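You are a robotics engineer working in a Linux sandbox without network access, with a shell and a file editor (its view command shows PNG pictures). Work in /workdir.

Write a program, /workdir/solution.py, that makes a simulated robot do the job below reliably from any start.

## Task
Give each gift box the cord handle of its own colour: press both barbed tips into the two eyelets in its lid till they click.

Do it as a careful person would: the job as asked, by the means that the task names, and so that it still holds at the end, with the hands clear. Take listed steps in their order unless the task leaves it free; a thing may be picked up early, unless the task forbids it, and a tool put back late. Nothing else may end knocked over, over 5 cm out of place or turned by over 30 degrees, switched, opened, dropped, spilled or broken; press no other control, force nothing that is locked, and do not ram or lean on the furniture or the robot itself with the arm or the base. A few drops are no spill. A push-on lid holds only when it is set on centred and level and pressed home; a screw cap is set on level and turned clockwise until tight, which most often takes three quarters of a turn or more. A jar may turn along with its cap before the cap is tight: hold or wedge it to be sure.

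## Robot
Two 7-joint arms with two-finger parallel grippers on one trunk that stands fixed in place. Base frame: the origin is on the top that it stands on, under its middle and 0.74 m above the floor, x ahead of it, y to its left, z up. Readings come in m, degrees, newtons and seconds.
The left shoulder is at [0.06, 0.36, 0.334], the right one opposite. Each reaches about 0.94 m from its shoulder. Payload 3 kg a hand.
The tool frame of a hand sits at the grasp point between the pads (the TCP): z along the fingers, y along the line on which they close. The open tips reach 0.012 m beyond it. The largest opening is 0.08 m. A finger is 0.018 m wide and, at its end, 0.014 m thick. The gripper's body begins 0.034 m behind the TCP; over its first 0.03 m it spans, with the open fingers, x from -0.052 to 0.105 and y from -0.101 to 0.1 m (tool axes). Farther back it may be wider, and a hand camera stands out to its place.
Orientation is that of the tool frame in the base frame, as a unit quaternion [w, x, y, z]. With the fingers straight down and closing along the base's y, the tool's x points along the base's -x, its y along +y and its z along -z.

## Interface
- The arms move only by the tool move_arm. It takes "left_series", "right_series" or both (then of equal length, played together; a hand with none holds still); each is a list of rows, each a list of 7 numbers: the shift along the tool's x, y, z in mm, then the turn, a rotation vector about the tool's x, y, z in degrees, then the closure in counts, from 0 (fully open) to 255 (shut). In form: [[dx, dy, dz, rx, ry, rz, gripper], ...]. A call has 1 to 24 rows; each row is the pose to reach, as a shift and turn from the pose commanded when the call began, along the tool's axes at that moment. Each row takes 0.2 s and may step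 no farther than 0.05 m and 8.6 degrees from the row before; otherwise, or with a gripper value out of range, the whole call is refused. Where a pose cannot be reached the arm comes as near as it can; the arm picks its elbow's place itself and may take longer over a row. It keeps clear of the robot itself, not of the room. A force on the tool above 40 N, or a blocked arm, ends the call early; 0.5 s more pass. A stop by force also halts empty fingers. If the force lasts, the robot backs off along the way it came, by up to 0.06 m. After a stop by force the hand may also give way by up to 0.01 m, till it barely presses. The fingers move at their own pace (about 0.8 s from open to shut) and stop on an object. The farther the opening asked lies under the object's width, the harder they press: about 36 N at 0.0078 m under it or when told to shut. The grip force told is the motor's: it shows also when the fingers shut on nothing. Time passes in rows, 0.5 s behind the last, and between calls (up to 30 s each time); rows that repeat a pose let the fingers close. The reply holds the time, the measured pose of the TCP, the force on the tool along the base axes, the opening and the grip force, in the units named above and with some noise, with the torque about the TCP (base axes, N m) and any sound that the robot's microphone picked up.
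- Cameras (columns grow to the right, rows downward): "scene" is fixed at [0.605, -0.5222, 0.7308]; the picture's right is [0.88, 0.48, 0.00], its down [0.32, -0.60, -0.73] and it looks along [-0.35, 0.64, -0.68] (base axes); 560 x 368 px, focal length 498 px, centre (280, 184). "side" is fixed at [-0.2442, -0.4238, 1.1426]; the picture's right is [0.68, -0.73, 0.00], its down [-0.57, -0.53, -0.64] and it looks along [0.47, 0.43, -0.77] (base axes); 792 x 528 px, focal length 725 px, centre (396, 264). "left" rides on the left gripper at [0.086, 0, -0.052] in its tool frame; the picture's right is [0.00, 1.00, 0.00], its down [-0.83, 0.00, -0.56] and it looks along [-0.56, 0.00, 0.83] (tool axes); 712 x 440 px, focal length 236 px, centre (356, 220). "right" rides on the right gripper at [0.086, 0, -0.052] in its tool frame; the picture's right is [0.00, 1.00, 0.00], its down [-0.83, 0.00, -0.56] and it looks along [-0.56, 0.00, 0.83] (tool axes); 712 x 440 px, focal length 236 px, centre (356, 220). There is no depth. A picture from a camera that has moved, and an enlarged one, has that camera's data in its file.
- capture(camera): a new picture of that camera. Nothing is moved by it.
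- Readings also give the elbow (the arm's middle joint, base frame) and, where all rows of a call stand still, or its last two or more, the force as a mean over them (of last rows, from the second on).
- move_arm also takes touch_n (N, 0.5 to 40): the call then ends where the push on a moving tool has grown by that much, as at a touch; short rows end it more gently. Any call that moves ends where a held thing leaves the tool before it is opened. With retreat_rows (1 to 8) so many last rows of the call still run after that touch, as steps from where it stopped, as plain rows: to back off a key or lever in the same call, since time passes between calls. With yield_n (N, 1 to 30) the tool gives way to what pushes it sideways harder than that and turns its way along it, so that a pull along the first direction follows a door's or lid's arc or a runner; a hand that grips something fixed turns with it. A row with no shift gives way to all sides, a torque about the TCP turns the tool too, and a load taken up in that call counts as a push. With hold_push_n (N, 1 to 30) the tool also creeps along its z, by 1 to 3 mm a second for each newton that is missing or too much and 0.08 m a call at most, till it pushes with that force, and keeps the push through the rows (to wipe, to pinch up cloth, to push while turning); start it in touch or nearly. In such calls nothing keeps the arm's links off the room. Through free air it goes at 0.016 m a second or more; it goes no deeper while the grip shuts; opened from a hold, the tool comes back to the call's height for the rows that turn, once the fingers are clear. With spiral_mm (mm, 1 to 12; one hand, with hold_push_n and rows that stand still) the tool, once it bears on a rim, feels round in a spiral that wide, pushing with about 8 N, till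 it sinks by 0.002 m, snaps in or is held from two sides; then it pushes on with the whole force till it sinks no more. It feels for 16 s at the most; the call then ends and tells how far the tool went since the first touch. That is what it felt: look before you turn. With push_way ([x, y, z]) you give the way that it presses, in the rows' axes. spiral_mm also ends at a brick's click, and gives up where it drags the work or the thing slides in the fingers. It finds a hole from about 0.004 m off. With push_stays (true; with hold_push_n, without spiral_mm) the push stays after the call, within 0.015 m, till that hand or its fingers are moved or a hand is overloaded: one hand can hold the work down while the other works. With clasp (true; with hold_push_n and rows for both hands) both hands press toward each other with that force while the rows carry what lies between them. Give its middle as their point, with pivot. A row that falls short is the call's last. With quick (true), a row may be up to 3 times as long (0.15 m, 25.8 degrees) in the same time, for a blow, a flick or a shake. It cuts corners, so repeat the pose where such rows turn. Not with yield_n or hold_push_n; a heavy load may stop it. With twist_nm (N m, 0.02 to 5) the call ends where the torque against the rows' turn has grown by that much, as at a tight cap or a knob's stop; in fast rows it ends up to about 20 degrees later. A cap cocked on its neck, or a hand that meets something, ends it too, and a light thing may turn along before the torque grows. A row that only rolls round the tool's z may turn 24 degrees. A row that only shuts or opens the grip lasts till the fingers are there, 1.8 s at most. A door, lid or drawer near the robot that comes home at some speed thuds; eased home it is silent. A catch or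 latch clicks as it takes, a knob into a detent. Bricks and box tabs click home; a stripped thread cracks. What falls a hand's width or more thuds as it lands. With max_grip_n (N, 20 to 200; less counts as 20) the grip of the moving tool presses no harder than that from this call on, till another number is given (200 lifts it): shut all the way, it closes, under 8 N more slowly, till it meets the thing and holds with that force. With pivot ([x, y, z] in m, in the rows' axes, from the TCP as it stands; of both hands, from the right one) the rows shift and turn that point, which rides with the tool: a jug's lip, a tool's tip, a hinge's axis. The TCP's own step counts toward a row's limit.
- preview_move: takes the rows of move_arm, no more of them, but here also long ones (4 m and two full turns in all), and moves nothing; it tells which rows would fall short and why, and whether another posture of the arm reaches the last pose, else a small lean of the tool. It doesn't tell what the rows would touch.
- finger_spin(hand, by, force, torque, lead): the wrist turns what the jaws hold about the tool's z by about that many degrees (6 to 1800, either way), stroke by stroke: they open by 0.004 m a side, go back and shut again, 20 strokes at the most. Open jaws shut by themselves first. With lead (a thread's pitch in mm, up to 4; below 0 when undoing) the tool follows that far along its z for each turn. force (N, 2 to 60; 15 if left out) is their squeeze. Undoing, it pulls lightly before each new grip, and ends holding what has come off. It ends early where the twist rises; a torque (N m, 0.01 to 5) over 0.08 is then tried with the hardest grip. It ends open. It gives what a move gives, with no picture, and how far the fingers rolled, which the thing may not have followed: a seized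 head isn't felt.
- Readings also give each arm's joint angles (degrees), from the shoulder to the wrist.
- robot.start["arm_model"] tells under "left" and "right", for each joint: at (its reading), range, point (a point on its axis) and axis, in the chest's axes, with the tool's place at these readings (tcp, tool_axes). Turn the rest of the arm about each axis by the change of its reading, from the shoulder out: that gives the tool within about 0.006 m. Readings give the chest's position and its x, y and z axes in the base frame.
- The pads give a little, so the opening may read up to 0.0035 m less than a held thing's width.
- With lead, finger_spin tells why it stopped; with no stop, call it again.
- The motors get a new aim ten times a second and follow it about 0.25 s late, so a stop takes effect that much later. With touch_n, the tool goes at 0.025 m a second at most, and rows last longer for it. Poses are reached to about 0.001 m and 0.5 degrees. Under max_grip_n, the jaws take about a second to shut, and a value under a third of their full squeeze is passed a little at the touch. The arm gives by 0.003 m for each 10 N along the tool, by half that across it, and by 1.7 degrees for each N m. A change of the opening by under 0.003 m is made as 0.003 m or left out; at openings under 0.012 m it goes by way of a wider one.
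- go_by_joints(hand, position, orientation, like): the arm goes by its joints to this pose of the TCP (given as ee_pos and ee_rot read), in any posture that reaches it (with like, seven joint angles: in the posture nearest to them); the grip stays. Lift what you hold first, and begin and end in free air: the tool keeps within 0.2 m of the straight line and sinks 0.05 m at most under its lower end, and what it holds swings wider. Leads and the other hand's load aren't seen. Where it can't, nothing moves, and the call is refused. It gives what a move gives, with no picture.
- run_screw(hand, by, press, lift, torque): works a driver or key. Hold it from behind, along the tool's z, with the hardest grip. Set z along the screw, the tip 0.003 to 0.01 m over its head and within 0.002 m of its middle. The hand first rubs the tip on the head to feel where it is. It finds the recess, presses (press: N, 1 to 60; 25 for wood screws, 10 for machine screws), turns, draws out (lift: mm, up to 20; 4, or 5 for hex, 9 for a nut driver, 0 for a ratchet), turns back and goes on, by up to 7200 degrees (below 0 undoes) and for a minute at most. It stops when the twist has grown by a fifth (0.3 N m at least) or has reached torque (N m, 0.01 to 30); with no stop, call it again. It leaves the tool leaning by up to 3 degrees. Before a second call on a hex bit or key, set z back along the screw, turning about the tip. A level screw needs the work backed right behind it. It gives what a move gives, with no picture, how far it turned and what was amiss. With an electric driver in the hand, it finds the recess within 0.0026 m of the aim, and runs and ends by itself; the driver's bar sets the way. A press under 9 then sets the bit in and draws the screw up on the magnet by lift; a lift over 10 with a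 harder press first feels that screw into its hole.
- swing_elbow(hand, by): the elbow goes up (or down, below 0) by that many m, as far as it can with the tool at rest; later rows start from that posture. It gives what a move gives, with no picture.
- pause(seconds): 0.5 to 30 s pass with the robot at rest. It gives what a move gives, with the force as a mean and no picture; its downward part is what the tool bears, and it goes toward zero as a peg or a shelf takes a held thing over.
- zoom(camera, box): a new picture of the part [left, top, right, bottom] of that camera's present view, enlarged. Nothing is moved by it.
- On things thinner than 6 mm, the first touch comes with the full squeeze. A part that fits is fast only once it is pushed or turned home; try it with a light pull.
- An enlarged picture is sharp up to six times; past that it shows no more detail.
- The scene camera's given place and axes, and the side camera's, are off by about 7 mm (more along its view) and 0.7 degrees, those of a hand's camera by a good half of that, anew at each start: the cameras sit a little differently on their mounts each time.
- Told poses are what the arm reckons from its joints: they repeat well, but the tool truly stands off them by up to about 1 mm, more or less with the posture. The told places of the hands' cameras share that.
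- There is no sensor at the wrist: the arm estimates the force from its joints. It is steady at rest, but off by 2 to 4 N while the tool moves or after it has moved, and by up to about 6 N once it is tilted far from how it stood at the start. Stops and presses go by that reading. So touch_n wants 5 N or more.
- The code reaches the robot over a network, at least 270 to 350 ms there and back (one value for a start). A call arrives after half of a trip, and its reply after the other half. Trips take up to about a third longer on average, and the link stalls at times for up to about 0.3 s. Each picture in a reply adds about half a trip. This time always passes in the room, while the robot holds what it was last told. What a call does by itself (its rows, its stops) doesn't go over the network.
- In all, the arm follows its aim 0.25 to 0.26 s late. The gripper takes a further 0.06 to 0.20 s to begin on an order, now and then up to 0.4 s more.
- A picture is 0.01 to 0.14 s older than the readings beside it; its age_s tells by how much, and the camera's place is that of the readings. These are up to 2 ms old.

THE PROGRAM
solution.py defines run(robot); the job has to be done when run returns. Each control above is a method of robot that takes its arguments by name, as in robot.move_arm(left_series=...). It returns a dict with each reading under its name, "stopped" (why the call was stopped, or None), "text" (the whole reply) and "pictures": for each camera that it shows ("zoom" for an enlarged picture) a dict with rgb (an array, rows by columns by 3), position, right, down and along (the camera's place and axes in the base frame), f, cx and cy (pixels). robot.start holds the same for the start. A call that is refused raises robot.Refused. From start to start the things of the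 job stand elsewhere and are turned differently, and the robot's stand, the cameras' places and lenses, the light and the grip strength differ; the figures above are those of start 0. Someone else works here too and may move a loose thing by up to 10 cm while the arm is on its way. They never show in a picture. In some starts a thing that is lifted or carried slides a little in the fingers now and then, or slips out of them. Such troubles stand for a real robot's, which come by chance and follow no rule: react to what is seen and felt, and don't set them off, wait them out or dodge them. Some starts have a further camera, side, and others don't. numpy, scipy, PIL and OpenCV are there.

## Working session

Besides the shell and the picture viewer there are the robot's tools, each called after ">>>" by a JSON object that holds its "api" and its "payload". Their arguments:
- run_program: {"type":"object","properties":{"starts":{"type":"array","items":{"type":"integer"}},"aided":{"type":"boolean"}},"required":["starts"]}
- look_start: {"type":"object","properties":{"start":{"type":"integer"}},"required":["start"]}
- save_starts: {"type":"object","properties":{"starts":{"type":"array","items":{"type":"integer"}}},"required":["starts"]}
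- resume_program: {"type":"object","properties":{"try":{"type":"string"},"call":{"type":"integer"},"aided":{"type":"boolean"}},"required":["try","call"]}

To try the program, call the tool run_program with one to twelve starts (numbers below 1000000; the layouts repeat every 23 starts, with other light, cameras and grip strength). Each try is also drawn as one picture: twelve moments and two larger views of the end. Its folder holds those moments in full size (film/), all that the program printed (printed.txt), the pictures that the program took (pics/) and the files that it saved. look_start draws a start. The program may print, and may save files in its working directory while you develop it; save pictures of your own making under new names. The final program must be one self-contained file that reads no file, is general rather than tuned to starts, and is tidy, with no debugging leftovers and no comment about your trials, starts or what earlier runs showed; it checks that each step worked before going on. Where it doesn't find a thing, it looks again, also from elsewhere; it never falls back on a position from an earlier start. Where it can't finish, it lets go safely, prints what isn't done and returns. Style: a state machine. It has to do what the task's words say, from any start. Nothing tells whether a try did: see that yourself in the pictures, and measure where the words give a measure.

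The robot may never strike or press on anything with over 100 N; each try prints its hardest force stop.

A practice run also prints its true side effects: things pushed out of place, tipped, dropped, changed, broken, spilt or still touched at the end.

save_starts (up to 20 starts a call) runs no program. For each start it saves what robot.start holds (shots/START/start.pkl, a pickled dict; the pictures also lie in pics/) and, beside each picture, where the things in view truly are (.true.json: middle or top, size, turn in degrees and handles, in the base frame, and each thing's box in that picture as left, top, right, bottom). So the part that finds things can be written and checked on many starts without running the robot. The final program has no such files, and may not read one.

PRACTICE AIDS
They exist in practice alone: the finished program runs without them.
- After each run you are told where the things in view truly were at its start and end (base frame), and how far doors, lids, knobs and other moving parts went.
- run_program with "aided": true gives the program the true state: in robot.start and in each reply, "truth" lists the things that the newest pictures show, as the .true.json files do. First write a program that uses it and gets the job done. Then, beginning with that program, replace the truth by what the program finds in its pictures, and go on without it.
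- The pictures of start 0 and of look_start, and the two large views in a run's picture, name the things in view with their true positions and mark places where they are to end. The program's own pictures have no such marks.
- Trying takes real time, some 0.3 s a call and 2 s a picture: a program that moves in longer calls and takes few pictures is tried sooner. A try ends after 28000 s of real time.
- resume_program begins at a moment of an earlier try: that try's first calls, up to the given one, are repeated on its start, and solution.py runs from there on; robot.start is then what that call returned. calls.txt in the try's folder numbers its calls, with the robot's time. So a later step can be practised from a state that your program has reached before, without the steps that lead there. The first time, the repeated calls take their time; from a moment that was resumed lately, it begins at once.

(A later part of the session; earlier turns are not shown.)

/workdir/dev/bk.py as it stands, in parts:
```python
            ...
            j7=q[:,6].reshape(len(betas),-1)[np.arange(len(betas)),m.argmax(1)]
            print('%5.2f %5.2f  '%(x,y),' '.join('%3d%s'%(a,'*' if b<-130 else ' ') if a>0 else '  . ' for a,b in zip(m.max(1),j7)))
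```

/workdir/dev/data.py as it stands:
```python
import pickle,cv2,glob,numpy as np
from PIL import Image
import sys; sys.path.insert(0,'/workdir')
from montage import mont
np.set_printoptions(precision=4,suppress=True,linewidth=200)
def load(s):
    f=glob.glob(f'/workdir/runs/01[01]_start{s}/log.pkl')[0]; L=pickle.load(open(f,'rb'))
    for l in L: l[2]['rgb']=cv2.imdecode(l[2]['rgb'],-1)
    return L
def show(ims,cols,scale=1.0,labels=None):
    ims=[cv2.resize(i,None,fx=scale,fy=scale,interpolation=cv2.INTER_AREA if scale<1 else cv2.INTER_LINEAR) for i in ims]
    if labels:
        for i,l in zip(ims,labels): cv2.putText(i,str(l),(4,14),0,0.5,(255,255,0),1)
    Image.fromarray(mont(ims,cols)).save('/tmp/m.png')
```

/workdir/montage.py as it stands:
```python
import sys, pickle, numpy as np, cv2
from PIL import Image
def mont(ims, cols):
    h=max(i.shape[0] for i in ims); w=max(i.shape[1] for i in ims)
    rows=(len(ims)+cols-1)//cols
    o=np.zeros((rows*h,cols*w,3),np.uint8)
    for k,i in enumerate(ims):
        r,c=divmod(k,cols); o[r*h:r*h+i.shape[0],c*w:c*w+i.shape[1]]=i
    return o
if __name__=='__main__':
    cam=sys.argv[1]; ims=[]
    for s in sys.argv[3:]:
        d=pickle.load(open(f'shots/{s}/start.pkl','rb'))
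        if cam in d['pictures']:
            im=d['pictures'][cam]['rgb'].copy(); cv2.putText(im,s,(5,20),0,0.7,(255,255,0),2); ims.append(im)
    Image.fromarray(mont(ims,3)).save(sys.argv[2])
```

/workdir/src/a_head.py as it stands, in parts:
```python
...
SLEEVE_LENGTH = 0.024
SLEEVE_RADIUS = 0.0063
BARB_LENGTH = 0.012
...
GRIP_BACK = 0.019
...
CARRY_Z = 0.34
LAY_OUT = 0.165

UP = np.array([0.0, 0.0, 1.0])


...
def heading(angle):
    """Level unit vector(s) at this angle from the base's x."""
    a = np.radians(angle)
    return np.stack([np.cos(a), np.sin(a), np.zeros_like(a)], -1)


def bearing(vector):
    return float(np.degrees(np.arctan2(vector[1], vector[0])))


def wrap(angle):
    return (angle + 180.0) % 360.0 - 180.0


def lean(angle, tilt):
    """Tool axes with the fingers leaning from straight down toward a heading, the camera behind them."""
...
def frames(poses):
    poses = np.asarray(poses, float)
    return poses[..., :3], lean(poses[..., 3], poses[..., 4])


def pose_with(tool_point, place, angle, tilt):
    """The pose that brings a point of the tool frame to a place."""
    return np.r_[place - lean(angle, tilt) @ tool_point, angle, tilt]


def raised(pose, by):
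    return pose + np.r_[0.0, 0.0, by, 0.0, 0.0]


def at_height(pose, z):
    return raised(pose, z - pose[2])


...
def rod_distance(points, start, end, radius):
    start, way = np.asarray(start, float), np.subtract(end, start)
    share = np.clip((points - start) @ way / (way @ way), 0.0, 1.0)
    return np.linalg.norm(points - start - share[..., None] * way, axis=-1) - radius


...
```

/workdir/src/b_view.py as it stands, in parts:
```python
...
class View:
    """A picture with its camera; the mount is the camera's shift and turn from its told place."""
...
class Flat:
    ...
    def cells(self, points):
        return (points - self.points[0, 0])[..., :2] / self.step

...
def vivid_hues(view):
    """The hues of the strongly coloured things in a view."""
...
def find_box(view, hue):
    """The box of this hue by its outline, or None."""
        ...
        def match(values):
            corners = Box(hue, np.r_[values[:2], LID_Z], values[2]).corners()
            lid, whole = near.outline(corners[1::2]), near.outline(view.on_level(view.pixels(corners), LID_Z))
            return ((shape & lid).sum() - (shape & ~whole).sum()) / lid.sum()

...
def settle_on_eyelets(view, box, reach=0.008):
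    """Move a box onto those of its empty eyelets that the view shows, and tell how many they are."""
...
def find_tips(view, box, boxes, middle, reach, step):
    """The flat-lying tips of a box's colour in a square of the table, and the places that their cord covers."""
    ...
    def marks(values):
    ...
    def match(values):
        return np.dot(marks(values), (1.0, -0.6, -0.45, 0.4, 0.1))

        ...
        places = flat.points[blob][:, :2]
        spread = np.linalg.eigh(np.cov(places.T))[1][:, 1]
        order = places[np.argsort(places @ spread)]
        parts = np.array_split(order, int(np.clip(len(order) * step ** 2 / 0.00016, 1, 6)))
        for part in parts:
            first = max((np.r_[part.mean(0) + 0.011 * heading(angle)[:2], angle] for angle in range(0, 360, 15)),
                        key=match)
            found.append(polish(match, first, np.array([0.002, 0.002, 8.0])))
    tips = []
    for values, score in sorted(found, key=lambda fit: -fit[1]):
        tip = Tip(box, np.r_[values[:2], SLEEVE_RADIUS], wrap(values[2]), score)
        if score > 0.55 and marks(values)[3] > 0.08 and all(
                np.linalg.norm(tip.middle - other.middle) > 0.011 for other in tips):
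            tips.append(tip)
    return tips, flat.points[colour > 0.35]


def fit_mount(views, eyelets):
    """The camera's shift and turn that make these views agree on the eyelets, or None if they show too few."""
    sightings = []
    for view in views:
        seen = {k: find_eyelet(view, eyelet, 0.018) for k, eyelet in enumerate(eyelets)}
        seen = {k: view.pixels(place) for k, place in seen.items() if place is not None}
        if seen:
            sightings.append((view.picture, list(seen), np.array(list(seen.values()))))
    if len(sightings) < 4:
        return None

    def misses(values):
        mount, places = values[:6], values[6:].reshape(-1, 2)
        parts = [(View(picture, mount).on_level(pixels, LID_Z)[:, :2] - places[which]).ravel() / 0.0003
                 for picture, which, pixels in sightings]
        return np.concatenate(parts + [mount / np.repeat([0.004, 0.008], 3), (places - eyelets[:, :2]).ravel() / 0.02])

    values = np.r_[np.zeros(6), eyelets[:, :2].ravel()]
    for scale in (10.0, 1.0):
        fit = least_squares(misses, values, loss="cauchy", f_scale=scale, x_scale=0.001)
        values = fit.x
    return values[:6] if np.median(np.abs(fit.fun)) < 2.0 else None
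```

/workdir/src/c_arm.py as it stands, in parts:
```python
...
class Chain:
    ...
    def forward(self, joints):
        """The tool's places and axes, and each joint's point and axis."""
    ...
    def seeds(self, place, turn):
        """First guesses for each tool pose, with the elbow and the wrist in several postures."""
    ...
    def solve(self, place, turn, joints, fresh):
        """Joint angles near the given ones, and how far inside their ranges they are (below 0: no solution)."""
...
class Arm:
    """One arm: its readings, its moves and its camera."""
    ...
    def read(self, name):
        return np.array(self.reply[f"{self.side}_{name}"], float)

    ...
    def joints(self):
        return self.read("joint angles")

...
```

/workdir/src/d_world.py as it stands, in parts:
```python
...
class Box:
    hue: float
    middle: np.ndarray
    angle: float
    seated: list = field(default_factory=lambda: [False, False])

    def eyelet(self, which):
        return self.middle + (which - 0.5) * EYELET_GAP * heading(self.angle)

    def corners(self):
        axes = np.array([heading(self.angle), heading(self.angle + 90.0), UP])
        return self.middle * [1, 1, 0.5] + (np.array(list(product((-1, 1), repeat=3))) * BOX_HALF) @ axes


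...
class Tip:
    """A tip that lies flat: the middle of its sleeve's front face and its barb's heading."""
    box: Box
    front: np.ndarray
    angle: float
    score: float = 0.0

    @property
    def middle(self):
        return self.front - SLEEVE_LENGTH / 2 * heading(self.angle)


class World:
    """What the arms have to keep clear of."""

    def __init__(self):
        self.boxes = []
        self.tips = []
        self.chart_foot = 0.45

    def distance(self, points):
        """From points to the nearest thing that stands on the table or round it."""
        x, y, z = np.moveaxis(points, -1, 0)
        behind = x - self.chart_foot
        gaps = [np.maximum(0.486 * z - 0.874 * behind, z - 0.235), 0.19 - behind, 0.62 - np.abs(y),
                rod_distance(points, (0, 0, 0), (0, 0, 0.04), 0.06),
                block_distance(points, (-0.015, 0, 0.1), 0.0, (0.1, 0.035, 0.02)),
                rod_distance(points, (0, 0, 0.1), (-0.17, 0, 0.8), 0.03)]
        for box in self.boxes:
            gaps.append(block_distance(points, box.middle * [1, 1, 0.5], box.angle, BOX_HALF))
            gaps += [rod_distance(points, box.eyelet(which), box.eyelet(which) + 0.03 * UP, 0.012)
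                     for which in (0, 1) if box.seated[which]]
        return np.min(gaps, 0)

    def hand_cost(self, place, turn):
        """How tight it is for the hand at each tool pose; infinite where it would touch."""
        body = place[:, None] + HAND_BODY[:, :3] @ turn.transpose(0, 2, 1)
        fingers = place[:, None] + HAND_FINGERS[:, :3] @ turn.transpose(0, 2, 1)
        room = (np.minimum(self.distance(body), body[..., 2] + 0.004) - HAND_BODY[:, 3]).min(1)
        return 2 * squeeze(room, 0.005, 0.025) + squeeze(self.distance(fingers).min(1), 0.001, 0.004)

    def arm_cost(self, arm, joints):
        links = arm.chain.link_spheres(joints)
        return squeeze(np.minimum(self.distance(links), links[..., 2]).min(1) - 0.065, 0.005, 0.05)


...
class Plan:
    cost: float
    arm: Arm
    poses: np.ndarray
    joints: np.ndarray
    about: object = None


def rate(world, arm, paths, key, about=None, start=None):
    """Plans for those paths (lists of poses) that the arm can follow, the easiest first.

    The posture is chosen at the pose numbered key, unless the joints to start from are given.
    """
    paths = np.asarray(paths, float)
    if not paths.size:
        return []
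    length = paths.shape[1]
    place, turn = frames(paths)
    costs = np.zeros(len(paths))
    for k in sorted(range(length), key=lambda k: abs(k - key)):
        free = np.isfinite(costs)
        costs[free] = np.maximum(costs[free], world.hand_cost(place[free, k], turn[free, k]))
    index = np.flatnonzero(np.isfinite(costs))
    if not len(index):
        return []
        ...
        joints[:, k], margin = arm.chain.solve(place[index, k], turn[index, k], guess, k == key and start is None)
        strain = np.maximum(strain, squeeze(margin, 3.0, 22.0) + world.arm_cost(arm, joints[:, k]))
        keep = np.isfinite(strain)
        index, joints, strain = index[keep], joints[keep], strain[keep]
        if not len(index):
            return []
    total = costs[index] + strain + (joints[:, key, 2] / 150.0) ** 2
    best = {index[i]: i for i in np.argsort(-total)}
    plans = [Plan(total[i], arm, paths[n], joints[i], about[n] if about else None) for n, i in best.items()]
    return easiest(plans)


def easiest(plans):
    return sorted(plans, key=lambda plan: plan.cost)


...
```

```bash
cd /workdir; python - <<'EOF'
s=open('src/b_view.py').read()
old=s[s.index("    tips = []\n    for values, score in sorted(found"):s.index("def fit_mount")]
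new='''    pieces = cv2.connectedComponents((colour > 0.3).astype(np.uint8))[1]
    tips = []
    for values, score in sorted(found, key=lambda fit: -fit[1]):
        tip = Tip(box, np.r_[values[:2], SLEEVE_RADIUS], wrap(values[2]), score)
        if score > 0.68 and marks(values)[3] > 0.08 and all(tip.is_apart_from(other) for other in tips):
            tips.append(tip)
    on_pieces = [pieces[tuple(flat.cells(tip.middle).astype(int).clip(0, len(pieces) - 1))] for tip in tips]
    for tip, piece in zip(tips, on_pieces):
        tip.uncovered = on_pieces.count(piece) > 1
    return tips, flat.points[colour > 0.35]


'''
s=s.replace(old,new); open('src/b_view.py','w').write(s)

s=open('src/d_world.py').read()
s=s.replace('''    """A tip that lies flat: the middle of its sleeve's front face and its barb's heading."""''','''    """A tip that lies flat: the middle of its sleeve's front face and its barb's heading.

    It is uncovered when its cord is seen unbroken all the way to the handle's other tip.
    """''')
s=s.replace('''    score: float = 0.0
''','''    score: float = 0.0
    uncovered: bool = False
''')
s=s.replace('''        return self.front - SLEEVE_LENGTH / 2 * heading(self.angle)

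''','''        return self.front - SLEEVE_LENGTH / 2 * heading(self.angle)

    def is_apart_from(self, other):
        return np.linalg.norm(self.middle - other.middle) > 0.011


@dataclass(eq=False)
class Hold:
    """A tip in the fingers: its nose in the tool frame, and its slant from the tool's x toward the tool's z."""
    nose: np.ndarray
    slant: float

    @classmethod
    def of(cls, tip, place, turn):
        axis = heading(tip.angle) @ turn
        nose = (tip.front + BARB_LENGTH * heading(tip.angle) - place) @ turn
        return cls(nose * [1, 0, 1], bearing(axis[::2]))

    @property
    def axis(self):
        return heading(self.slant)[[0, 2, 1]]

    def upright(self, place, angle):
        """The hand's pose that has the nose at a place, pointing down."""
        return pose_with(self.nose, place, angle, 90.0 - self.slant)

''')
s=s.replace('''    seated: list = field(default_factory=lambda: [False, False])
''','''    seated: list = field(default_factory=lambda: [False, False])
    mishaps: int = 0

    @property
    def empty(self):
        return [which for which in (0, 1) if not self.seated[which]]
''')
s=s.replace('''        self.tips = []
''','''        self.tips = []
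        self.cords = {}
''')
s=s.replace('''    def arm_cost(''','''    def clutter(self, start, end, radius, but=None):
        """How much of the handles, bar one box's, lies near a line on the table: from 0 to 1."""
        points = np.vstack([np.zeros((0, 3))] + [cord for box, cord in self.cords.items() if box is not but])
        flat = np.array([1.0, 1.0, 0.0])
        return min((rod_distance(points * flat, start * flat, end * flat, radius) < 0).sum() / (2500 * radius), 1.0)

    def arm_cost(''')
s=s.replace('''    about: object = None

''','''    about: object = None

''')
s=s.replace('''def rate(world, arm, paths, key, about=None, start=None):
    """Plans for those paths (lists of poses) that the arm can follow, the easiest first.

    The posture is chosen at the pose numbered key, unless the joints to start from are given.
    """
    paths = np.asarray(paths, float)
    if not paths.size:
        return []
''','''def rate(world, arm, options, key=0, start=None):
    """Plans for those options (path, cost of its own, what it is about) that the arm can follow, easiest first.

    The posture is chosen at the pose numbered key, unless the joints to start from are given.
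    """
    if not options:
        return []
    paths = np.array([option[0] for option in options], float)
''')
s=s.replace('''    plans = [Plan(total[i], arm, paths[n], joints[i], about[n] if about else None) for n, i in best.items()]
    return easiest(plans)
''','''    return easiest(Plan(total[i] + options[n][1], arm, paths[n], joints[i], options[n][2]) for n, i in best.items())
''')
s+='''

def grasp_pose(tip, angle, tilt):
    """The pose that has the sleeve between the pads and the fingers' lowest edge just off the table."""
    slope = np.radians(abs(tilt))
    place = tip.front - GRIP_BACK * heading(tip.angle)
    return np.r_[place[:2], 0.001 + 0.012 * np.cos(slope) + 0.009 * np.sin(slope), angle, tilt]


def way_down(grasp, top):
    return [at_height(grasp, top), raised(grasp, 0.11), raised(grasp, 0.035), grasp]


def way_in(hold, eyelet, angle):
    """From over the eyelet to the seat, and away along the fingers."""
    seat = hold.upright(eyelet - BARB_LENGTH * UP, angle)
    away = seat - np.r_[0.07 * lean(*seat[3:])[:, 2], 0.0, 0.0]
    return [hold.upright(eyelet + HOVER * UP, angle), seat, raised(away, 0.02)]


def way_across(start, end):
    """Up from the start, and turning on the way to the end."""
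    end = np.r_[end[:3], start[3] + wrap(end[3] - start[3]), end[4]]
    top = max(start[2], end[2])
    return [at_height(start, max(start[2], 0.09))] + [
        at_height(start + (end - start) * share, max(top - 0.03, 0.13)) for share in (0.25, 0.5, 0.75)] + [end]


def blocked_fingers(world, tip):
    """How much lies where the open fingers come down beside a tip."""
    place, side = tip.front - GRIP_BACK * heading(tip.angle), heading(tip.angle + 90.0)
    return sum(world.clutter(place + sign * 0.019 * side, place + sign * 0.024 * side, 0.008) for sign in (-1, 1))


def second_tip_ways(hold, box, start, angles):
    """Options for taking a tip from a pose to the last empty eyelet of its box, within the cord's reach."""
    eyelet, = (box.eyelet(which) for which in box.empty)
    to_first = bearing(box.middle - eyelet)
    options = []
    for angle in angles:
        path = way_across(start, hold.upright(eyelet + 0.085 * UP, angle)) + way_in(hold, eyelet, angle)
        hidden = abs(wrap(angle + 180.0 - to_first)) < 25.0
        options.append((path, (wrap(angle - start[3]) / 150.0) ** 2 + hidden, box.empty[0]))
    return options


def plan_second_tip(world, arms, tip, slants=SLANTS, spacing=15):
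    """Plans for taking a tip whose cord is fast to the box, and pressing it in without a change of posture."""
    options = []
    for slant in slants:
        grasp = grasp_pose(tip, tip.angle + 180.0, -slant)
        if np.isfinite(world.hand_cost(*frames([grasp]))[0]):
            ways = second_tip_ways(Hold.of(tip, *frames(grasp)), tip.box, grasp, range(-120, 121, spacing))
            options += [(way_down(grasp, 0.24) + path, cost + slant_cost(slant), tip) for path, cost, _ in ways]
    return easiest(plan for arm in arms for plan in rate(world, arm, options, key=3))


def slant_cost(slant):
    return ((slant - SLANTS[0]) / 15.0) ** 2


def lay_outs(world, arms, box):
    """For a box without tips: (eyelet, heading from it, cost) for each good way to lay out the second tip."""
    found = []
    for which, angle in product((0, 1), range(60, 301, 15)):
        eyelet, out = box.eyelet(which), heading(angle)
        box.seated[which] = True
        tip = Tip(box, (eyelet + LAY_OUT * out) * [1, 1, 0] + SLEEVE_RADIUS * UP, angle)
        plans = plan_second_tip(world, arms, tip, SLANTS[:1], 30)
        box.seated[which] = False
        if plans:
            mess = world.clutter(eyelet + (LAY_OUT - 0.05) * out, eyelet + (LAY_OUT + 0.02) * out, 0.04, but=box)
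            found.append((which, angle, 0.7 * plans[0].cost + 2.0 * mess))
    return sorted(found, key=lambda way: way[2])[:8] or [(0, 180.0, 3.0), (1, 180.0, 3.0)]


def plan_first_tip(world, arm, hold, box, ways_out):
    """Plans for letting the hanging tip down on the table and going on from there to an eyelet."""
    options = []
    for (which, out, cost), angle in product(ways_out, range(-120, 121, 15)):
        last = way_in(hold, box.eyelet(which), angle)
        hover = last[0]
        path = [np.r_[hover[:2] + far * heading(out)[:2], z, angle, hover[4] - upright]
                for far, z, upright in ((0.175, 0.31, 35), (0.175, 0.245, 30), (0.12, 0.17, 15), (0.06, 0.125, 5))]
        options.append((path + last, cost, which))
    return rate(world, arm, options, key=5)


def plan_first_grasp(world, arms, tip, ways_out):
    """Plans for taking a tip of a loose handle so that the same hand can press it in."""
    plans = []
    for arm, slant in product(arms, SLANTS):
        grasp = grasp_pose(tip, tip.angle + 180.0, -slant)
        for plan in rate(world, arm, [(way_down(grasp, CARRY_Z), slant_cost(slant), tip)], key=3):
            plans.append(plan)
    rated = []
    for plan in easiest(plans):
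        if all(plan.arm is not other.arm for other in rated):
            onward = plan_first_tip(world, plan.arm, Hold.of(tip, *frames(plan.poses[3])), tip.box, ways_out)
            if onward:
                plan.cost += onward[0].cost
                rated.append(plan)
    return rated


def plan_any_grasp(world, arms, tip):
    """Plans for taking a tip in whatever way there is room for, to lay it down better."""
    options = [(way_down(grasp_pose(tip, tip.angle + turn, tilt), 0.24), (tilt / 60.0) ** 2, tip)
               for turn, tilt in product((0.0, 180.0), (-42, -28, -14, 0, 14, 24))]
    return easiest(plan for arm in arms for plan in rate(world, arm, options, key=3))


def plan_lay_down(world, arms, arm, hold, box):
    """Plans for laying the held tip where it can be taken and pressed in."""
    start = arm.pose
    if any(box.seated):
        eyelet = box.eyelet(box.seated.index(True))
        spots = [(eyelet + far * heading(out), out + turn)
                 for far, out, turn in product((LAY_OUT,), range(75, 286, 15), (-60, -30, 0, 30, 60))]
        spots += [(eyelet + 0.11 * heading(out), out + 180 + turn)
                  for out, turn in product(range(90, 271, 30), (-45, 0, 45))]
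    else:
        spots = [(np.array([x, y, 0.0]), angle) for x, y, angle in
                 product((0.2, 0.26, 0.32), np.arange(-0.24, 0.25, 0.06), (-45, 0, 45))]
    backward = hold.axis[0] < 0
    tilt = np.clip(-wrap(hold.slant - 180.0 * backward), -44.0, 24.0)
    options = []
    for place, angle in spots:
        tip = Tip(box, place * [1, 1, 0] + SLEEVE_RADIUS * UP, angle)
        if not np.isfinite(world.hand_cost(*frames([grasp_pose(tip, angle + 180.0, -SLANTS[0])]))[0]):
            continue
        end = pose_with(hold.nose, tip.front + BARB_LENGTH * heading(angle), angle + 180.0 * (not backward), tilt)
        end[2] = max(end[2], grasp_pose(tip, 0.0, tilt)[2]) + 0.002
        mess = world.clutter(tip.front - 0.05 * heading(angle), tip.front, 0.04, but=box)
        detour = abs(np.linalg.norm(end[:2] - start[:2]) - 0.12) * 3 + (wrap(end[3] - start[3]) / 150.0) ** 2
        options.append((way_across(start, raised(end, 0.08)) + [end], 2.0 * mess + detour, tip))
    plans = rate(world, arm, options, start=arm.joints)[:12]
    for plan in plans:
        tip = plan.about
        if any(box.seated):
            again = plan_second_tip(world, arms, tip, SLANTS[:1], 30)
        else:
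            path = way_down(grasp_pose(tip, tip.angle + 180.0, -SLANTS[0]), CARRY_Z)
            again = easiest(found for other in arms for found in rate(world, other, [(path, 0.0, tip)], key=3))
        plan.cost += again[0].cost if again else 10.0
    return easiest(plans)
'''
open('src/d_world.py','w').write(s)
s=open('src/a_head.py').read()
s=s.replace("LAY_OUT = 0.165\n","LAY_OUT = 0.165\nHOVER = 0.028\nSLANTS = (40.0, 45.0, 34.0)\n")
open('src/a_head.py','w').write(s)
EOF
cat > dev/t3.py <<'EOF'
import sys,time; sys.path.insert(0,'/workdir/dev')
from data import *
for f in('a_head','b_view','c_arm','d_world'): exec(open(f'/workdir/src/{f}.py').read())
np.set_printoptions(precision=2,suppress=True,linewidth=200)
M=pickle.load(open('/workdir/dev/mounts.pkl','rb'))
def world(s):
    L=load(s); vs=[View(l[2],M[s,'right']) for l in L[:5]]
    W=World(); W.boxes=[b for b in [find_box(vs[3],h) or find_box(vs[1],h) or find_box(vs[2],h) for h in vivid_hues(vs[0])] if b]
    for b in W.boxes:
        for v in vs[1:]: settle_on_eyelets(v,b,0.015)
    W.chart_foot=max(b.corners()[:,0].max() for b in W.boxes)
    for b in W.boxes:
        t,c=find_tips(vs[0],b,W.boxes,np.array([0.15,0,0]),0.4,0.0015); W.tips+=[x for x in t if x.front[0]<W.chart_foot]; W.cords[b]=c
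    class R: start=pickle.load(open(f'/workdir/shots/{s}/start.pkl','rb'))
    return W,[Arm(R,x) for x in('right','left')]
if __name__=='__main__':
  for s in map(int,sys.argv[1:]):
    W,arms=world(s)
    for b in W.boxes:
        t0=time.time(); lo=lay_outs(W,arms,b); t1=time.time()
        print(s,'box',b.hue,b.middle[:2],round(b.angle),[(w,a,round(float(c),1)) for w,a,c in lo[:5]],round(t1-t0,1))
        for t in W.tips:
            if t.box is b:
                t0=time.time(); pl=plan_first_grasp(W,arms,t,lo); o=''
                for p in pl:
                    q=plan_first_tip(W,p.arm,Hold.of(t,*frames(p.poses[3])),b,lo)[0]
                    o+=' | %s th%.0f c%.1f beta %.0f out %.0f c%.1f'%(p.arm.side[0],-p.poses[3,4],p.cost,q.poses[5,3],bearing(q.poses[0,:2]-q.poses[4,:2])%360,q.cost)
                if not pl: o='ANY '+str([(p.arm.side[0],p.poses[3,3:].round(),round(p.cost,1)) for p in plan_any_grasp(W,arms,t)[:2]])
                print('     tip',t.front[:2],round(t.angle),'unc',int(t.uncovered),'bl %.1f'%blocked_fingers(W,t),o,round(time.time()-t0,1))
EOF
python dev/t3.py 0 1 5 8 9
```

```text
0 box -81.5 [0.45 0.24] 101 [(0, 180, 1.4), (1, 210, 1.5), (1, 135, 1.6), (1, 120, 1.6), (1, 105, 1.8)] 1.0
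     tip [0.3  0.05] 8 unc 0 bl 0.0  | r th40 c2.2 beta 60 out 135 c2.1 | l th40 c2.2 beta -75 out 105 c2.0 1.1
     tip [ 0.31 -0.01] 8 unc 0 bl 0.0  | l th40 c2.1 beta -75 out 105 c2.0 | r th40 c2.2 beta 60 out 135 c2.1 1.1
0 box -23.5 [0.44 0.04] 96 [(0, 165, 3.7), (1, 195, 3.8), (0, 180, 3.8), (0, 195, 3.9), (1, 180, 4.3)] 0.7
     tip [ 0.32 -0.13] 14 unc 1 bl 0.0  | l th40 c4.6 beta -60 out 195 c4.5 0.4
     tip [ 0.3  -0.07] 14 unc 1 bl 0.0  | l th40 c4.6 beta -60 out 195 c4.5 | r th40 c6.0 beta 60 out 195 c5.1 0.8
0 box 132.5 [ 0.45 -0.13] 63 [(0, 180, 4.1)] 0.7
     tip [0.32 0.3 ] -29 unc 0 bl 0.0  | r th45 c7.0 beta 120 out 180 c6.4 0.3
     tip [0.29 0.25] -28 unc 0 bl 0.0  | r th45 c7.0 beta 120 out 180 c6.4 0.3
1 box -79.5 [0.42 0.1 ] 118 [(0, 180.0, 3.0), (1, 180.0, 3.0)] 0.7
     tip [ 0.33 -0.02] -18 unc 0 bl 0.0  | r th40 c4.1 beta -75 out 180 c4.0 | l th40 c4.2 beta -120 out 180 c4.1 0.4
     tip [ 0.31 -0.08] -15 unc 0 bl 0.0  | l th40 c4.2 beta -120 out 180 c4.1 | r th40 c4.3 beta -75 out 180 c4.0 0.4
1 box -22.5 [ 0.41 -0.06] 101 [(0, 210, 2.4), (1, 210, 3.5), (1, 195, 3.8), (1, 180, 3.9), (1, 165, 4.0)] 0.9
     tip [ 0.25 -0.13] 33 unc 1 bl 0.0  | l th40 c3.2 beta 75 out 210 c3.2 0.4
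     tip [ 0.28 -0.19] 32 unc 1 bl 0.0  | l th40 c3.2 beta 75 out 210 c3.2 0.4
1 box 130.5 [ 0.45 -0.28] 76 [(0, 165, 1.4), (0, 180, 1.4), (0, 195, 1.5), (0, 210, 1.5), (0, 225, 1.6)] 1.0
     tip [ 0.25 -0.01] 25 unc 0 bl 0.5  | l th34 c2.6 beta 15 out 180 c2.3 | r th34 c4.3 beta 75 out 225 c3.8 1.0
     tip [0.22 0.04] 31 unc 0 bl 1.0 ANY [('r', array([211.,   0.]), np.float64(0.0)), ('r', array([211.,  14.]), np.float64(0.1))] 0.1
5 box -82.5 [0.32 0.12] 93 [(1, 195, 4.0)] 1.1
     tip [ 0.24 -0.05] 27 unc 0 bl 0.0 ANY [('l', array([207., -28.]), np.float64(0.3)), ('l', array([207., -14.]), np.float64(0.6))] 0.2
     tip [0.22 0.  ] 27 unc 0 bl 0.0 ANY [('l', array([207., -14.]), np.float64(0.1)), ('r', array([ 27., -14.]), np.float64(0.1))] 0.1
5 box -24.5 [ 0.35 -0.05] 74 [(0, 195, 2.0), (0, 180, 3.7)] 0.3
     tip [ 0.11 -0.17] 0 unc 0 bl 0.0 ANY [('l', array([180.,   0.]), np.float64(0.0)), ('l', array([180.,  14.]), np.float64(0.1))] 0.3
     tip [ 0.11 -0.11] 0 unc 0 bl 0.0 ANY [('l', array([  0., -42.]), np.float64(1.5)), ('r', array([  0., -42.]), np.float64(2.2))] 0.0
5 box 133.5 [ 0.34 -0.21] 96 [(1, 195, 2.2)] 0.8
     tip [0.17 0.19] 39 unc 0 bl 0.0 ANY [('r', array([219.,   0.]), np.float64(0.0)), ('r', array([39.,  0.]), np.float64(0.0))] 0.3
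     tip [0.21 0.14] 41 unc 0 bl 0.0 ANY [('r', array([221., -28.]), np.float64(0.2)), ('r', array([41., 14.]), np.float64(0.4))] 0.2
8 box -79.5 [0.35 0.25] 84 [(0, 180, 2.0), (0, 165, 2.1), (1, 180, 2.3), (1, 195, 2.3), (1, 165, 2.3)] 0.8
     tip [ 0.21 -0.02] 10 unc 0 bl 0.0 ANY [('l', array([190., -14.]), np.float64(0.1)), ('r', array([190., -14.]), np.float64(0.5))] 0.1
     tip [0.2  0.04] 12 unc 0 bl 0.0 ANY [('r', array([192., -14.]), np.float64(0.1)), ('r', array([ 12., -28.]), np.float64(0.2))] 0.1
8 box -22.5 [0.34 0.09] 90 [(1, 180, 3.8), (1, 165, 4.0)] 0.4
     tip [0.16 0.  ] 31 unc 1 bl 1.6 ANY [('r', array([211.,  24.]), np.float64(0.3)), ('l', array([211.,  24.]), np.float64(0.5))] 0.1
     tip [ 0.17 -0.06] 21 unc 1 bl 1.0 ANY [('l', array([ 21., -14.]), np.float64(0.1)), ('l', array([ 21., -28.]), np.float64(0.2))] 0.1
8 box 130.5 [ 0.33 -0.05] 93 [(0, 195, 1.8), (0, 210, 1.9), (0, 225, 2.0), (0, 240, 2.1), (0, 255, 2.2)] 1.2
     tip [0.25 0.16] 11 unc 0 bl 0.0 ANY [('r', array([11.,  0.]), np.float64(0.0)), ('r', array([191., -14.]), np.float64(0.1))] 0.8
     tip [0.26 0.11] 10 unc 0 bl 0.0  | l th40 c3.0 beta 75 out 210 c2.1 1.1
9 box -85.5 [0.45 0.17] 64 [(0, 135, 1.7), (0, 150, 1.7), (0, 165, 1.7), (1, 135, 2.2), (1, 120, 2.2)] 1.1
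     tip [ 0.38 -0.04] 18 unc 0 bl 0.0  | l th40 c3.3 beta -60 out 120 c3.2 | r th40 c3.0 beta 60 out 135 c2.8 0.9
     tip [ 0.4 -0.1] 19 unc 0 bl 0.0 ANY [] 0.0
9 box -27.5 [ 0.45 -0.  ] 87 [(1, 195, 2.0), (1, 180, 2.0), (0, 165, 2.2)] 0.5
     tip [ 0.25 -0.12] 22 unc 1 bl 0.0 ANY [('l', array([22.,  0.]), np.float64(0.0)), ('l', array([202.,   0.]), np.float64(0.0))] 0.4
     tip [ 0.28 -0.17] 26 unc 1 bl 0.0 ANY [('l', array([206.,   0.]), np.float64(0.0)), ('l', array([26.,  0.]), np.float64(0.0))] 0.4
9 box 135.5 [ 0.42 -0.23] 110 [(0, 180, 1.7), (1, 210, 1.8), (0, 195, 1.8), (1, 195, 1.8), (0, 210, 1.8)] 1.3
     tip [0.2  0.05] -33 unc 0 bl 0.0 ANY [('r', array([147.,   0.]), np.float64(0.0)), ('r', array([-33., -14.]), np.float64(0.1))] 0.1
     tip [0.23 0.1 ] -30 unc 0 bl 0.0  | r th40 c2.3 beta 90 out 255 c2.3 0.7
```

```bash
cd /workdir; cat > dev/t4.py <<'EOF'
from t3 import *
W,arms=world(0); W.boxes=[]; W.chart_foot=0.6
a=arms[0]
def static(poses):
    poses=np.array(poses); p,R=frames(poses); q,n=a.chain.seeds(p,R); q,m=a.chain.solve(np.repeat(p,n,0),np.repeat(R,n,0),q,True)
    ac=W.arm_cost(a,q).reshape(-1,n); hc=W.hand_cost(p,R); m=m.reshape(-1,n); q=q.reshape(-1,n,7)
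    out=[]
    for i in range(len(poses)):
        k=np.argmax(np.where(np.isfinite(ac[i]),m[i],m[i]-50)); j=np.argmin(np.minimum(q[i,k]-a.chain.low,a.chain.high-q[i,k]))
        out.append('   H ' if not np.isfinite(hc[i]) else '   A ' if not np.isfinite(ac[i,k]) and m[i,k]>0 else '%3d/%d'%(m[i,k],j+1) if m[i,k]>0 else '   . ')
    return ' '.join(out)
als=range(-180,180,20)
for th in(38,):
  print('grasp',th,' '*3,' '.join('%5d'%x for x in als))
  for x in(0.15,0.22,0.3,0.38):
    for y in(-0.2,-0.1,0,0.1,0.2,0.35):
        print('%5.2f %5.2f '%(x,y),static([grasp_pose(Tip(None,np.array([x,y,0.0065]),al),al+180,-th) for al in als]))
bs=range(-120,121,15)
for t in(50,):
  print('ins',t,' '*5,' '.join('%5d'%x for x in bs))
  for x in(0.33,0.45):
    for y in(-0.3,-0.2,-0.1,0,0.1,0.2,0.3):
        print('%5.2f %5.2f '%(x,y),static([[x,y,0.08,b,t] for b in bs]))
EOF
cd dev; python t4.py
```

```text
grasp 38      -180  -160  -140  -120  -100   -80   -60   -40   -20     0    20    40    60    80   100   120   140   160
 0.15 -0.20   10/4  14/4  15/4  16/4  12/4  11/4   8/4   5/4   6/6   2/4    .     .     .     .     .    3/5   2/4   6/4
 0.15 -0.10   21/4  26/4  30/4    H     H     H     H     H     H     H     H    6/4    .     .    5/4   8/4  17/6  15/4
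 0.15  0.00   35/4  39/4  43/4  46/4  46/4    H     H     H     H     H     H     H     H     H   16/5  21/4  22/4  28/4
 0.15  0.10   49/4  57/4  60/2  57/2  57/2  58/2  60/2  56/4    H     H     H     H     H     H     H     H   36/4  42/4
 0.15  0.20   56/2  51/2  47/2  43/2  42/2  43/2  46/2  51/2  56/2  58/4  52/4  50/4  32/5  10/5  30/5  50/4  52/4  58/4
 0.15  0.35   34/2    .     .     .     .     .     .     .   30/2  40/2  46/2  49/2  45/6  41/2  41/6  49/2  47/2  42/2
 0.22 -0.20   20/4  22/4  23/4  22/4  19/4  15/4  12/4   8/4  16/4   2/4    .     .     .    0/4   3/4   6/5  11/4  16/4
 0.22 -0.10   29/4  34/4  36/4  33/4  33/4  30/4    H     H     H     H   11/4   7/4    .    9/4  12/4  14/4  17/4  24/4
 0.22  0.00   42/4  46/4  50/4  51/4  51/4  48/4    H     H     H     H     H     H     H   10/5  24/4  25/4  28/4  35/4
 0.22  0.10   56/4  59/2  56/2  55/2  55/2  56/2  59/2  57/4  49/4    H     H     H     H   10/5  33/5  39/4  41/4  48/4
 0.22  0.20   53/2  48/2  43/2  39/2  39/2  41/2  46/2  51/2  56/2  59/4  53/4  50/5  27/5  18/5  39/5  53/4  56/4  57/2
 0.22  0.35   26/2    .     .     .     .     .     .     .   31/2  40/2  45/2  48/2  42/2  38/2  45/6  47/2  44/2  38/2
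 0.30 -0.20   32/4  34/4  33/4  31/4  27/4  23/4  18/4  13/4  11/4   8/4   2/5    .    7/4  10/4  18/6  16/4  23/4  28/4
 0.30 -0.10   41/4  42/2  43/4  43/4  41/4  37/4  31/4  26/4  20/4  19/4  16/5    .    4/5  18/4  19/4  22/4  28/4  35/4
 0.30  0.00   50/4  56/4  58/4  59/4  57/4  54/4  48/4  41/4  34/4  31/4  31/4  13/5  10/5  22/5  31/4  31/4  37/4  44/4
 0.30  0.10   58/2  54/2  51/2  50/2  51/2  53/2  57/2  58/4  51/4  44/4  44/4  28/5   5/5  23/5  45/5  43/4  49/4  56/2
 0.30  0.20   47/2  41/2  35/2  32/2  33/2  37/2  43/2  49/2  54/2  58/2  57/4  44/5  24/5  30/5  53/5  58/4  57/2  53/2
 0.30  0.35     .     .     .     .     .     .     .     .   28/2  38/2  43/2  45/2  38/2  34/2  45/2  44/2  39/2  30/2
 0.38 -0.20   42/4  44/4  43/4  41/4  37/4  32/4  26/4  21/4  20/4  16/4    .    5/5  19/4  20/4  22/4  29/4  36/4  42/4
 0.38 -0.10   51/4  54/4  55/4  54/4  51/4  45/4  39/4  32/4  28/4  28/4  15/5    .   18/5  28/4  28/4  33/4  41/4  46/4
 0.38  0.00   59/2  57/2  55/2  55/2  57/2  60/2  55/4  47/4  40/4  38/4  32/5   8/5  12/5  34/5  38/4  41/4  48/4  56/4
 0.38  0.10   51/2  47/2  44/2  43/2  45/2  49/2  53/2  58/2  56/4  50/4  49/5  25/5  14/5  35/5  49/4  52/4  59/4  56/2
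 0.38  0.20   39/2  30/2  15/2    .   15/2  30/2  39/2  46/2  51/2  55/2  57/2  41/5  25/5  41/5  57/6  55/2  51/2  46/2
 0.38  0.35     .     .     .     .     .     .     .     .   22/2  35/2  40/2  41/2  33/2  30/2  39/7  38/2  31/2    . 
ins 50        -120  -105   -90   -75   -60   -45   -30   -15     0    15    30    45    60    75    90   105   120
 0.33 -0.30   24/7  21/4  16/4  11/4   7/4  10/6    .     .     .     .     .     .    0/4   4/4   8/4  14/4  19/4
 0.33 -0.20   29/7  25/7  21/7  17/7  15/7  13/4   9/4   6/4   3/4   1/4    .    1/4   3/4   5/4   8/4  13/4  19/4
 0.33 -0.10   34/7  28/7  23/7  18/7  14/7  11/7  10/7  11/7  16/4  15/4   5/5    .    9/5  13/4  15/4  18/4  23/4
 0.33  0.00   38/7  31/7  24/7  18/7  13/7   8/7   5/7   4/7   8/7  30/4  18/5    .    2/5  20/5  26/4  28/4  31/4
 0.33  0.10   41/7  32/7  24/7  16/7  10/7   4/7   0/7    .     .   11/7  17/7  10/5   5/5  17/5  35/5  41/4  43/4
 0.33  0.20     .     .   17/7  10/7   4/7    .     .     .     .     .    8/6  14/5    .   16/5  36/5  55/4  58/4
 0.33  0.30     .     .     .     .     .    4/7    .    2/7   2/7    .    6/6  12/6   3/6  25/5  44/5  56/2  54/2
 0.45 -0.30   20/7  16/7  12/7   9/7   8/7  13/7  19/4  16/4    .     .   15/5  17/4  19/4  22/4  28/4  35/4  39/4
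 0.45 -0.20   25/7  19/7  14/7  10/7   7/7   6/7  12/7  24/4  17/7    .    1/5  19/5  22/4  23/4  27/4  33/4  40/4
 0.45 -0.10   28/7  21/7  15/7  10/7   6/7   3/7   2/7  13/7  26/5  14/5    .    9/5  26/4  30/4  31/4  36/4  43/4
 0.45  0.00   31/7  23/7  16/7   9/7   7/7  10/7   6/7   0/6  17/7  19/7   6/5   6/5  18/5  38/5  41/4  43/4  49/4
 0.45  0.10   27/2  21/7  13/7   6/7   7/7    .     .     .    3/6  14/6  14/5    .   17/5  33/5  53/4  54/4  60/2
 0.45  0.20     .     .     .     .    4/7  14/7    .     .     .    7/6  10/6   4/7  17/5  34/5  57/5  58/2  56/2
 0.45  0.30     .     .     .     .     .     .   14/2  18/2  10/7   8/7   5/7  28/6  32/5  43/6  48/2  48/2  44/2
```

```bash
cd /workdir; cat > dev/t5.py <<'EOF'
from t3 import *
import re
W,arms=world(0); a=arms[0]; C=a.chain
np.set_printoptions(precision=1,suppress=True,linewidth=200)
for run in('007','006','005'):
    Q=[];tags=[]
    for l in open(f'/workdir/runs/{run}_start0/printed.txt'):
        m=re.match(r'right t ([\d.]+).* q (\[.*?\])',l) or re.match(r'jgo ([\d.]+) (\[.*?\])',l)
        if m: Q.append(eval(m.group(2))); tags.append((l[:3],float(m.group(1))))
    Q=np.array(Q)
    for i in range(1,len(Q)):
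        if tags[i][0]=='jgo' or np.abs(Q[i]-Q[i-1]).max()<3: continue
        p,R=C.forward(Q[i-1:i+1])[:2]; q=Q[i-1:i].copy(); rv=Rotation.from_matrix(R[0].T@R[1]).as_rotvec()
        for s in np.linspace(0,1,11)[1:]:
            q,m=C.solve((p[0]+(p[1]-p[0])*s)[None],(R[0]@Rotation.from_rotvec(rv*s).as_matrix())[None],q,False)
        print(run,'dt %.1f'%(tags[i][1]-tags[i-1][1]),'from',Q[i-1],'to',Q[i],'real-minnorm',Q[i]-q[0])
EOF
cd dev; python t5.py
```

```text
007 dt 1.4 from [ 82.3   8.7 -14.  146.3 -92.   35.6 -36.6] to [  81.2   23.3  -12.2  140.4 -100.4   34.6  -22.5] real-minnorm [-1.  -0.1  0.9  0.  -0.1  0.3 -0.1]
007 dt 2.0 from [  81.2   23.3  -12.2  140.4 -100.4   34.6  -22.5] to [  80.7   28.7  -11.3  137.8 -103.5   34.8  -17.6] real-minnorm [-0.4 -0.   0.3  0.  -0.1  0.2 -0. ]
007 dt 2.5 from [  80.7   28.6  -11.3  137.8 -103.5   34.7  -17.6] to [ 84.  -18.2 -12.8 148.2 -65.9  47.8 -71.1] real-minnorm [ 1.2 -0.1 -1.1 -0.  -0.3  0.3  0.1]
007 dt 4.6 from [147.2  24.9 -80.6 130.2 -31.6  15.9  77.6] to [140.   31.3 -73.2 131.5 -29.4   9.2  81. ] real-minnorm [ 0.1  0.1 -0.   0.   0.3 -0.  -0.2]
007 dt 1.2 from [140.   31.3 -73.2 131.5 -29.4   9.2  81. ] to [131.6  35.8 -66.5 129.2 -27.7   5.2  81.1] real-minnorm [ 0.1  0.1 -0.   0.   0.3 -0.  -0.2]
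007 dt 2.0 from [131.6  35.8 -66.5 129.2 -27.7   5.2  81.1] to [113.1  49.9 -53.  118.3 -23.6  -2.5  81.6] real-minnorm [ 0.1  0.1 -0.   0.1  0.9 -0.1 -0.7]
007 dt 2.2 from [113.1  49.9 -53.  118.3 -23.6  -2.5  81.6] to [ 99.1  52.4 -45.  105.9 -23.4   0.2  76.2] real-minnorm [ 0.1  0.1 -0.1  0.1  0.6 -0.1 -0.5]
007 dt 2.3 from [ 99.1  52.4 -45.  105.9 -23.4   0.2  76.2] to [ 98.7  55.5 -44.8 104.7 -22.5  -1.1  77.2] real-minnorm [ 0.   0.  -0.   0.   0.2 -0.  -0.2]
007 dt 1.3 from [ 98.1  57.3 -44.1 103.9 -21.7  -2.   77.6] to [104.9  46.7 -48.4 112.3 -23.2   1.2  75.3] real-minnorm [ 0.1  0.1 -0.1  0.1  0.7 -0.1 -0.5]
007 dt 1.4 from [104.9  46.7 -48.4 112.3 -23.2   1.2  75.3] to [106.8  32.7 -49.9 113.5 -27.5  10.9  70.4] real-minnorm [-0.8 -0.4  0.7 -0.2 -1.8  0.3  1.3]
007 dt 2.2 from [106.8  32.7 -49.9 113.5 -27.5  10.9  70.4] to [ 84.5  22.4 -23.9 107.7  11.8  51.9  55.3] real-minnorm [-0.5 -0.1  0.5  0.  -0.3 -0.   0.2]
006 dt 1.2 from [ 79.    8.7 -10.6 146.3 -91.8  36.2 -36.9] to [  81.5   23.   -12.4  140.5 -100.8   34.7  -22.4] real-minnorm [ 2.4  0.2 -2.4 -0.1  0.3 -0.8  0.2]
006 dt 2.1 from [  81.5   23.   -12.4  140.5 -100.8   34.7  -22.4] to [  80.9   28.7  -11.4  137.8 -103.9   34.8  -17.4] real-minnorm [-0.4 -0.   0.4  0.  -0.1  0.2 -0.1]
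006 dt 2.7 from [  80.9   28.6  -11.5  137.8 -103.9   34.7  -17.5] to [ 83.7 -15.2 -13.2 149.5 -69.8  45.  -66.3] real-minnorm [ 1.1 -0.1 -1.  -0.  -0.2  0.2  0.1]
006 dt 2.3 from [ 83.7 -15.2 -13.2 149.5 -69.8  45.  -66.3] to [ 85.    7.5  -8.7 121.  -46.1  70.2 -54.7] real-minnorm [-1.3 -0.   1.4 -0.  -0.1  0.1  0.1]
006 dt 3.3 from [ 85.    7.5  -8.7 121.  -46.1  70.2 -54.7] to [  79.9    7.3   -3.5  121.1  -46.7   70.5 -144.3] real-minnorm [-2.1 -0.   2.2 -0.  -0.2  0.2  0.1]
006 dt 5.2 from [  79.9    7.3   -3.5  121.1  -46.7   70.5 -144.3] to [   4.5   61.1   95.4  117.3  -88.5  118.5 -208.4] real-minnorm [-72.8  53.7  96.3  -3.7 -41.3  47.7  15.6]
006 dt 1.2 from [   5.9   61.9   95.1  115.7  -89.   119.2 -209.1] to [   5.8   64.4   89.6  116.   -93.4  115.1 -208.5] real-minnorm [ 0.  -0.2 -0.1 -0.   0.2 -0.2  0. ]
006 dt 1.7 from [   5.8   64.4   89.6  116.   -93.4  115.1 -208.5] to [   6.    60.1   82.9  114.9  -92.6  107.4 -208.6] real-minnorm [ 0.7 -5.8 -3.2 -0.1  4.2 -5.1  0.4]
006 dt 2.4 from [   6.3   57.4   81.2  114.7  -90.9  104.8 -208.7] to [   8.4   58.8   77.4  114.1  -92.6  102.9 -207.2] real-minnorm [ 0.2 -0.7 -0.4 -0.   0.5 -0.6  0. ]
006 dt 1.2 from [   9.4   60.3   75.9  113.6  -94.   102.5 -206.5] to [   9.2   56.4   83.   113.1  -88.1  107.2 -208.1] real-minnorm [-0.   0.2  0.1 -0.  -0.1  0.2  0. ]
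006 dt 1.0 from [   9.2   56.4   83.   113.1  -88.1  107.2 -208.1] to [   7.3   63.9   90.2  113.2  -93.1  115.9 -208.6] real-minnorm [-0.4  8.9  4.8 -0.  -6.4  7.7  0. ]
005 dt 2.4 from [ 28.5 -26.4  13.  149.9   6.9  56.   36.4] to [ 28.6   6.7  33.2 134.4 -41.2  74.6  58.2] real-minnorm [ 0.3 -0.  -0.3  0.   0.  -0.  -0. ]
005 dt 6.2 from [ 28.6   6.7  33.2 134.4 -41.2  74.6  58.2] to [145.   49.7 -84.9 137.3  10.7  60.9 106.8] real-minnorm [ 113.    43.4 -114.5    2.7   51.4  -13.2  -41. ]
005 dt 5.9 from [145.   49.7 -84.9 137.3  10.7  60.9 106.8] to [124.1  11.6 -63.6 135.9 -29.8  67.1 -41.3] real-minnorm [ -22.1  -86.4   28.     2.8  -81.4  -17.2 -295.6]
005 dt 4.0 from [124.1  11.6 -63.6 135.9 -29.8  67.1 -41.3] to [ 95.5  40.8 -50.1 114.1  50.1  79.9   8.1] real-minnorm [-0.8 -0.6  0.9  0.1 -0.7 -0.5  0.4]
005 dt 1.5 from [ 95.5  40.8 -50.1 114.1  50.1  79.9   8.1] to [ 93.3  46.  -46.9 112.8  53.8  77.7   5.6] real-minnorm [ 0.2  0.2 -0.3 -0.   0.2  0.2 -0.1]
005 dt 1.9 from [ 93.3  46.  -46.9 112.8  53.8  77.7   5.6] to [ 98.8  35.2 -54.4 114.9  45.9  82.8  10.8] real-minnorm [-0. -0.  0.  0. -0. -0.  0.]
005 dt 3.2 from [ 98.8  35.2 -54.4 114.9  45.9  82.8  10.8] to [118.1  20.2 -60.  149.1 105.5  37.2  46.3] real-minnorm [ 0.  0. -0.  0.  0.  0.  0.]
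005 dt 1.2 from [118.1  20.2 -60.  149.1 105.5  37.2  46.3] to [112.1  32.1 -53.2 146.3 115.   45.5  41. ] real-minnorm [ 0.1  0.  -0.1  0.   0.   0.   0. ]
005 dt 1.8 from [112.1  32.1 -53.2 146.3 115.   45.5  41. ] to [125.1   2.8 -67.4 151.7  89.7  23.8  55.4] real-minnorm [-0.3 -0.   0.3  0.  -0.  -0.   0. ]
```

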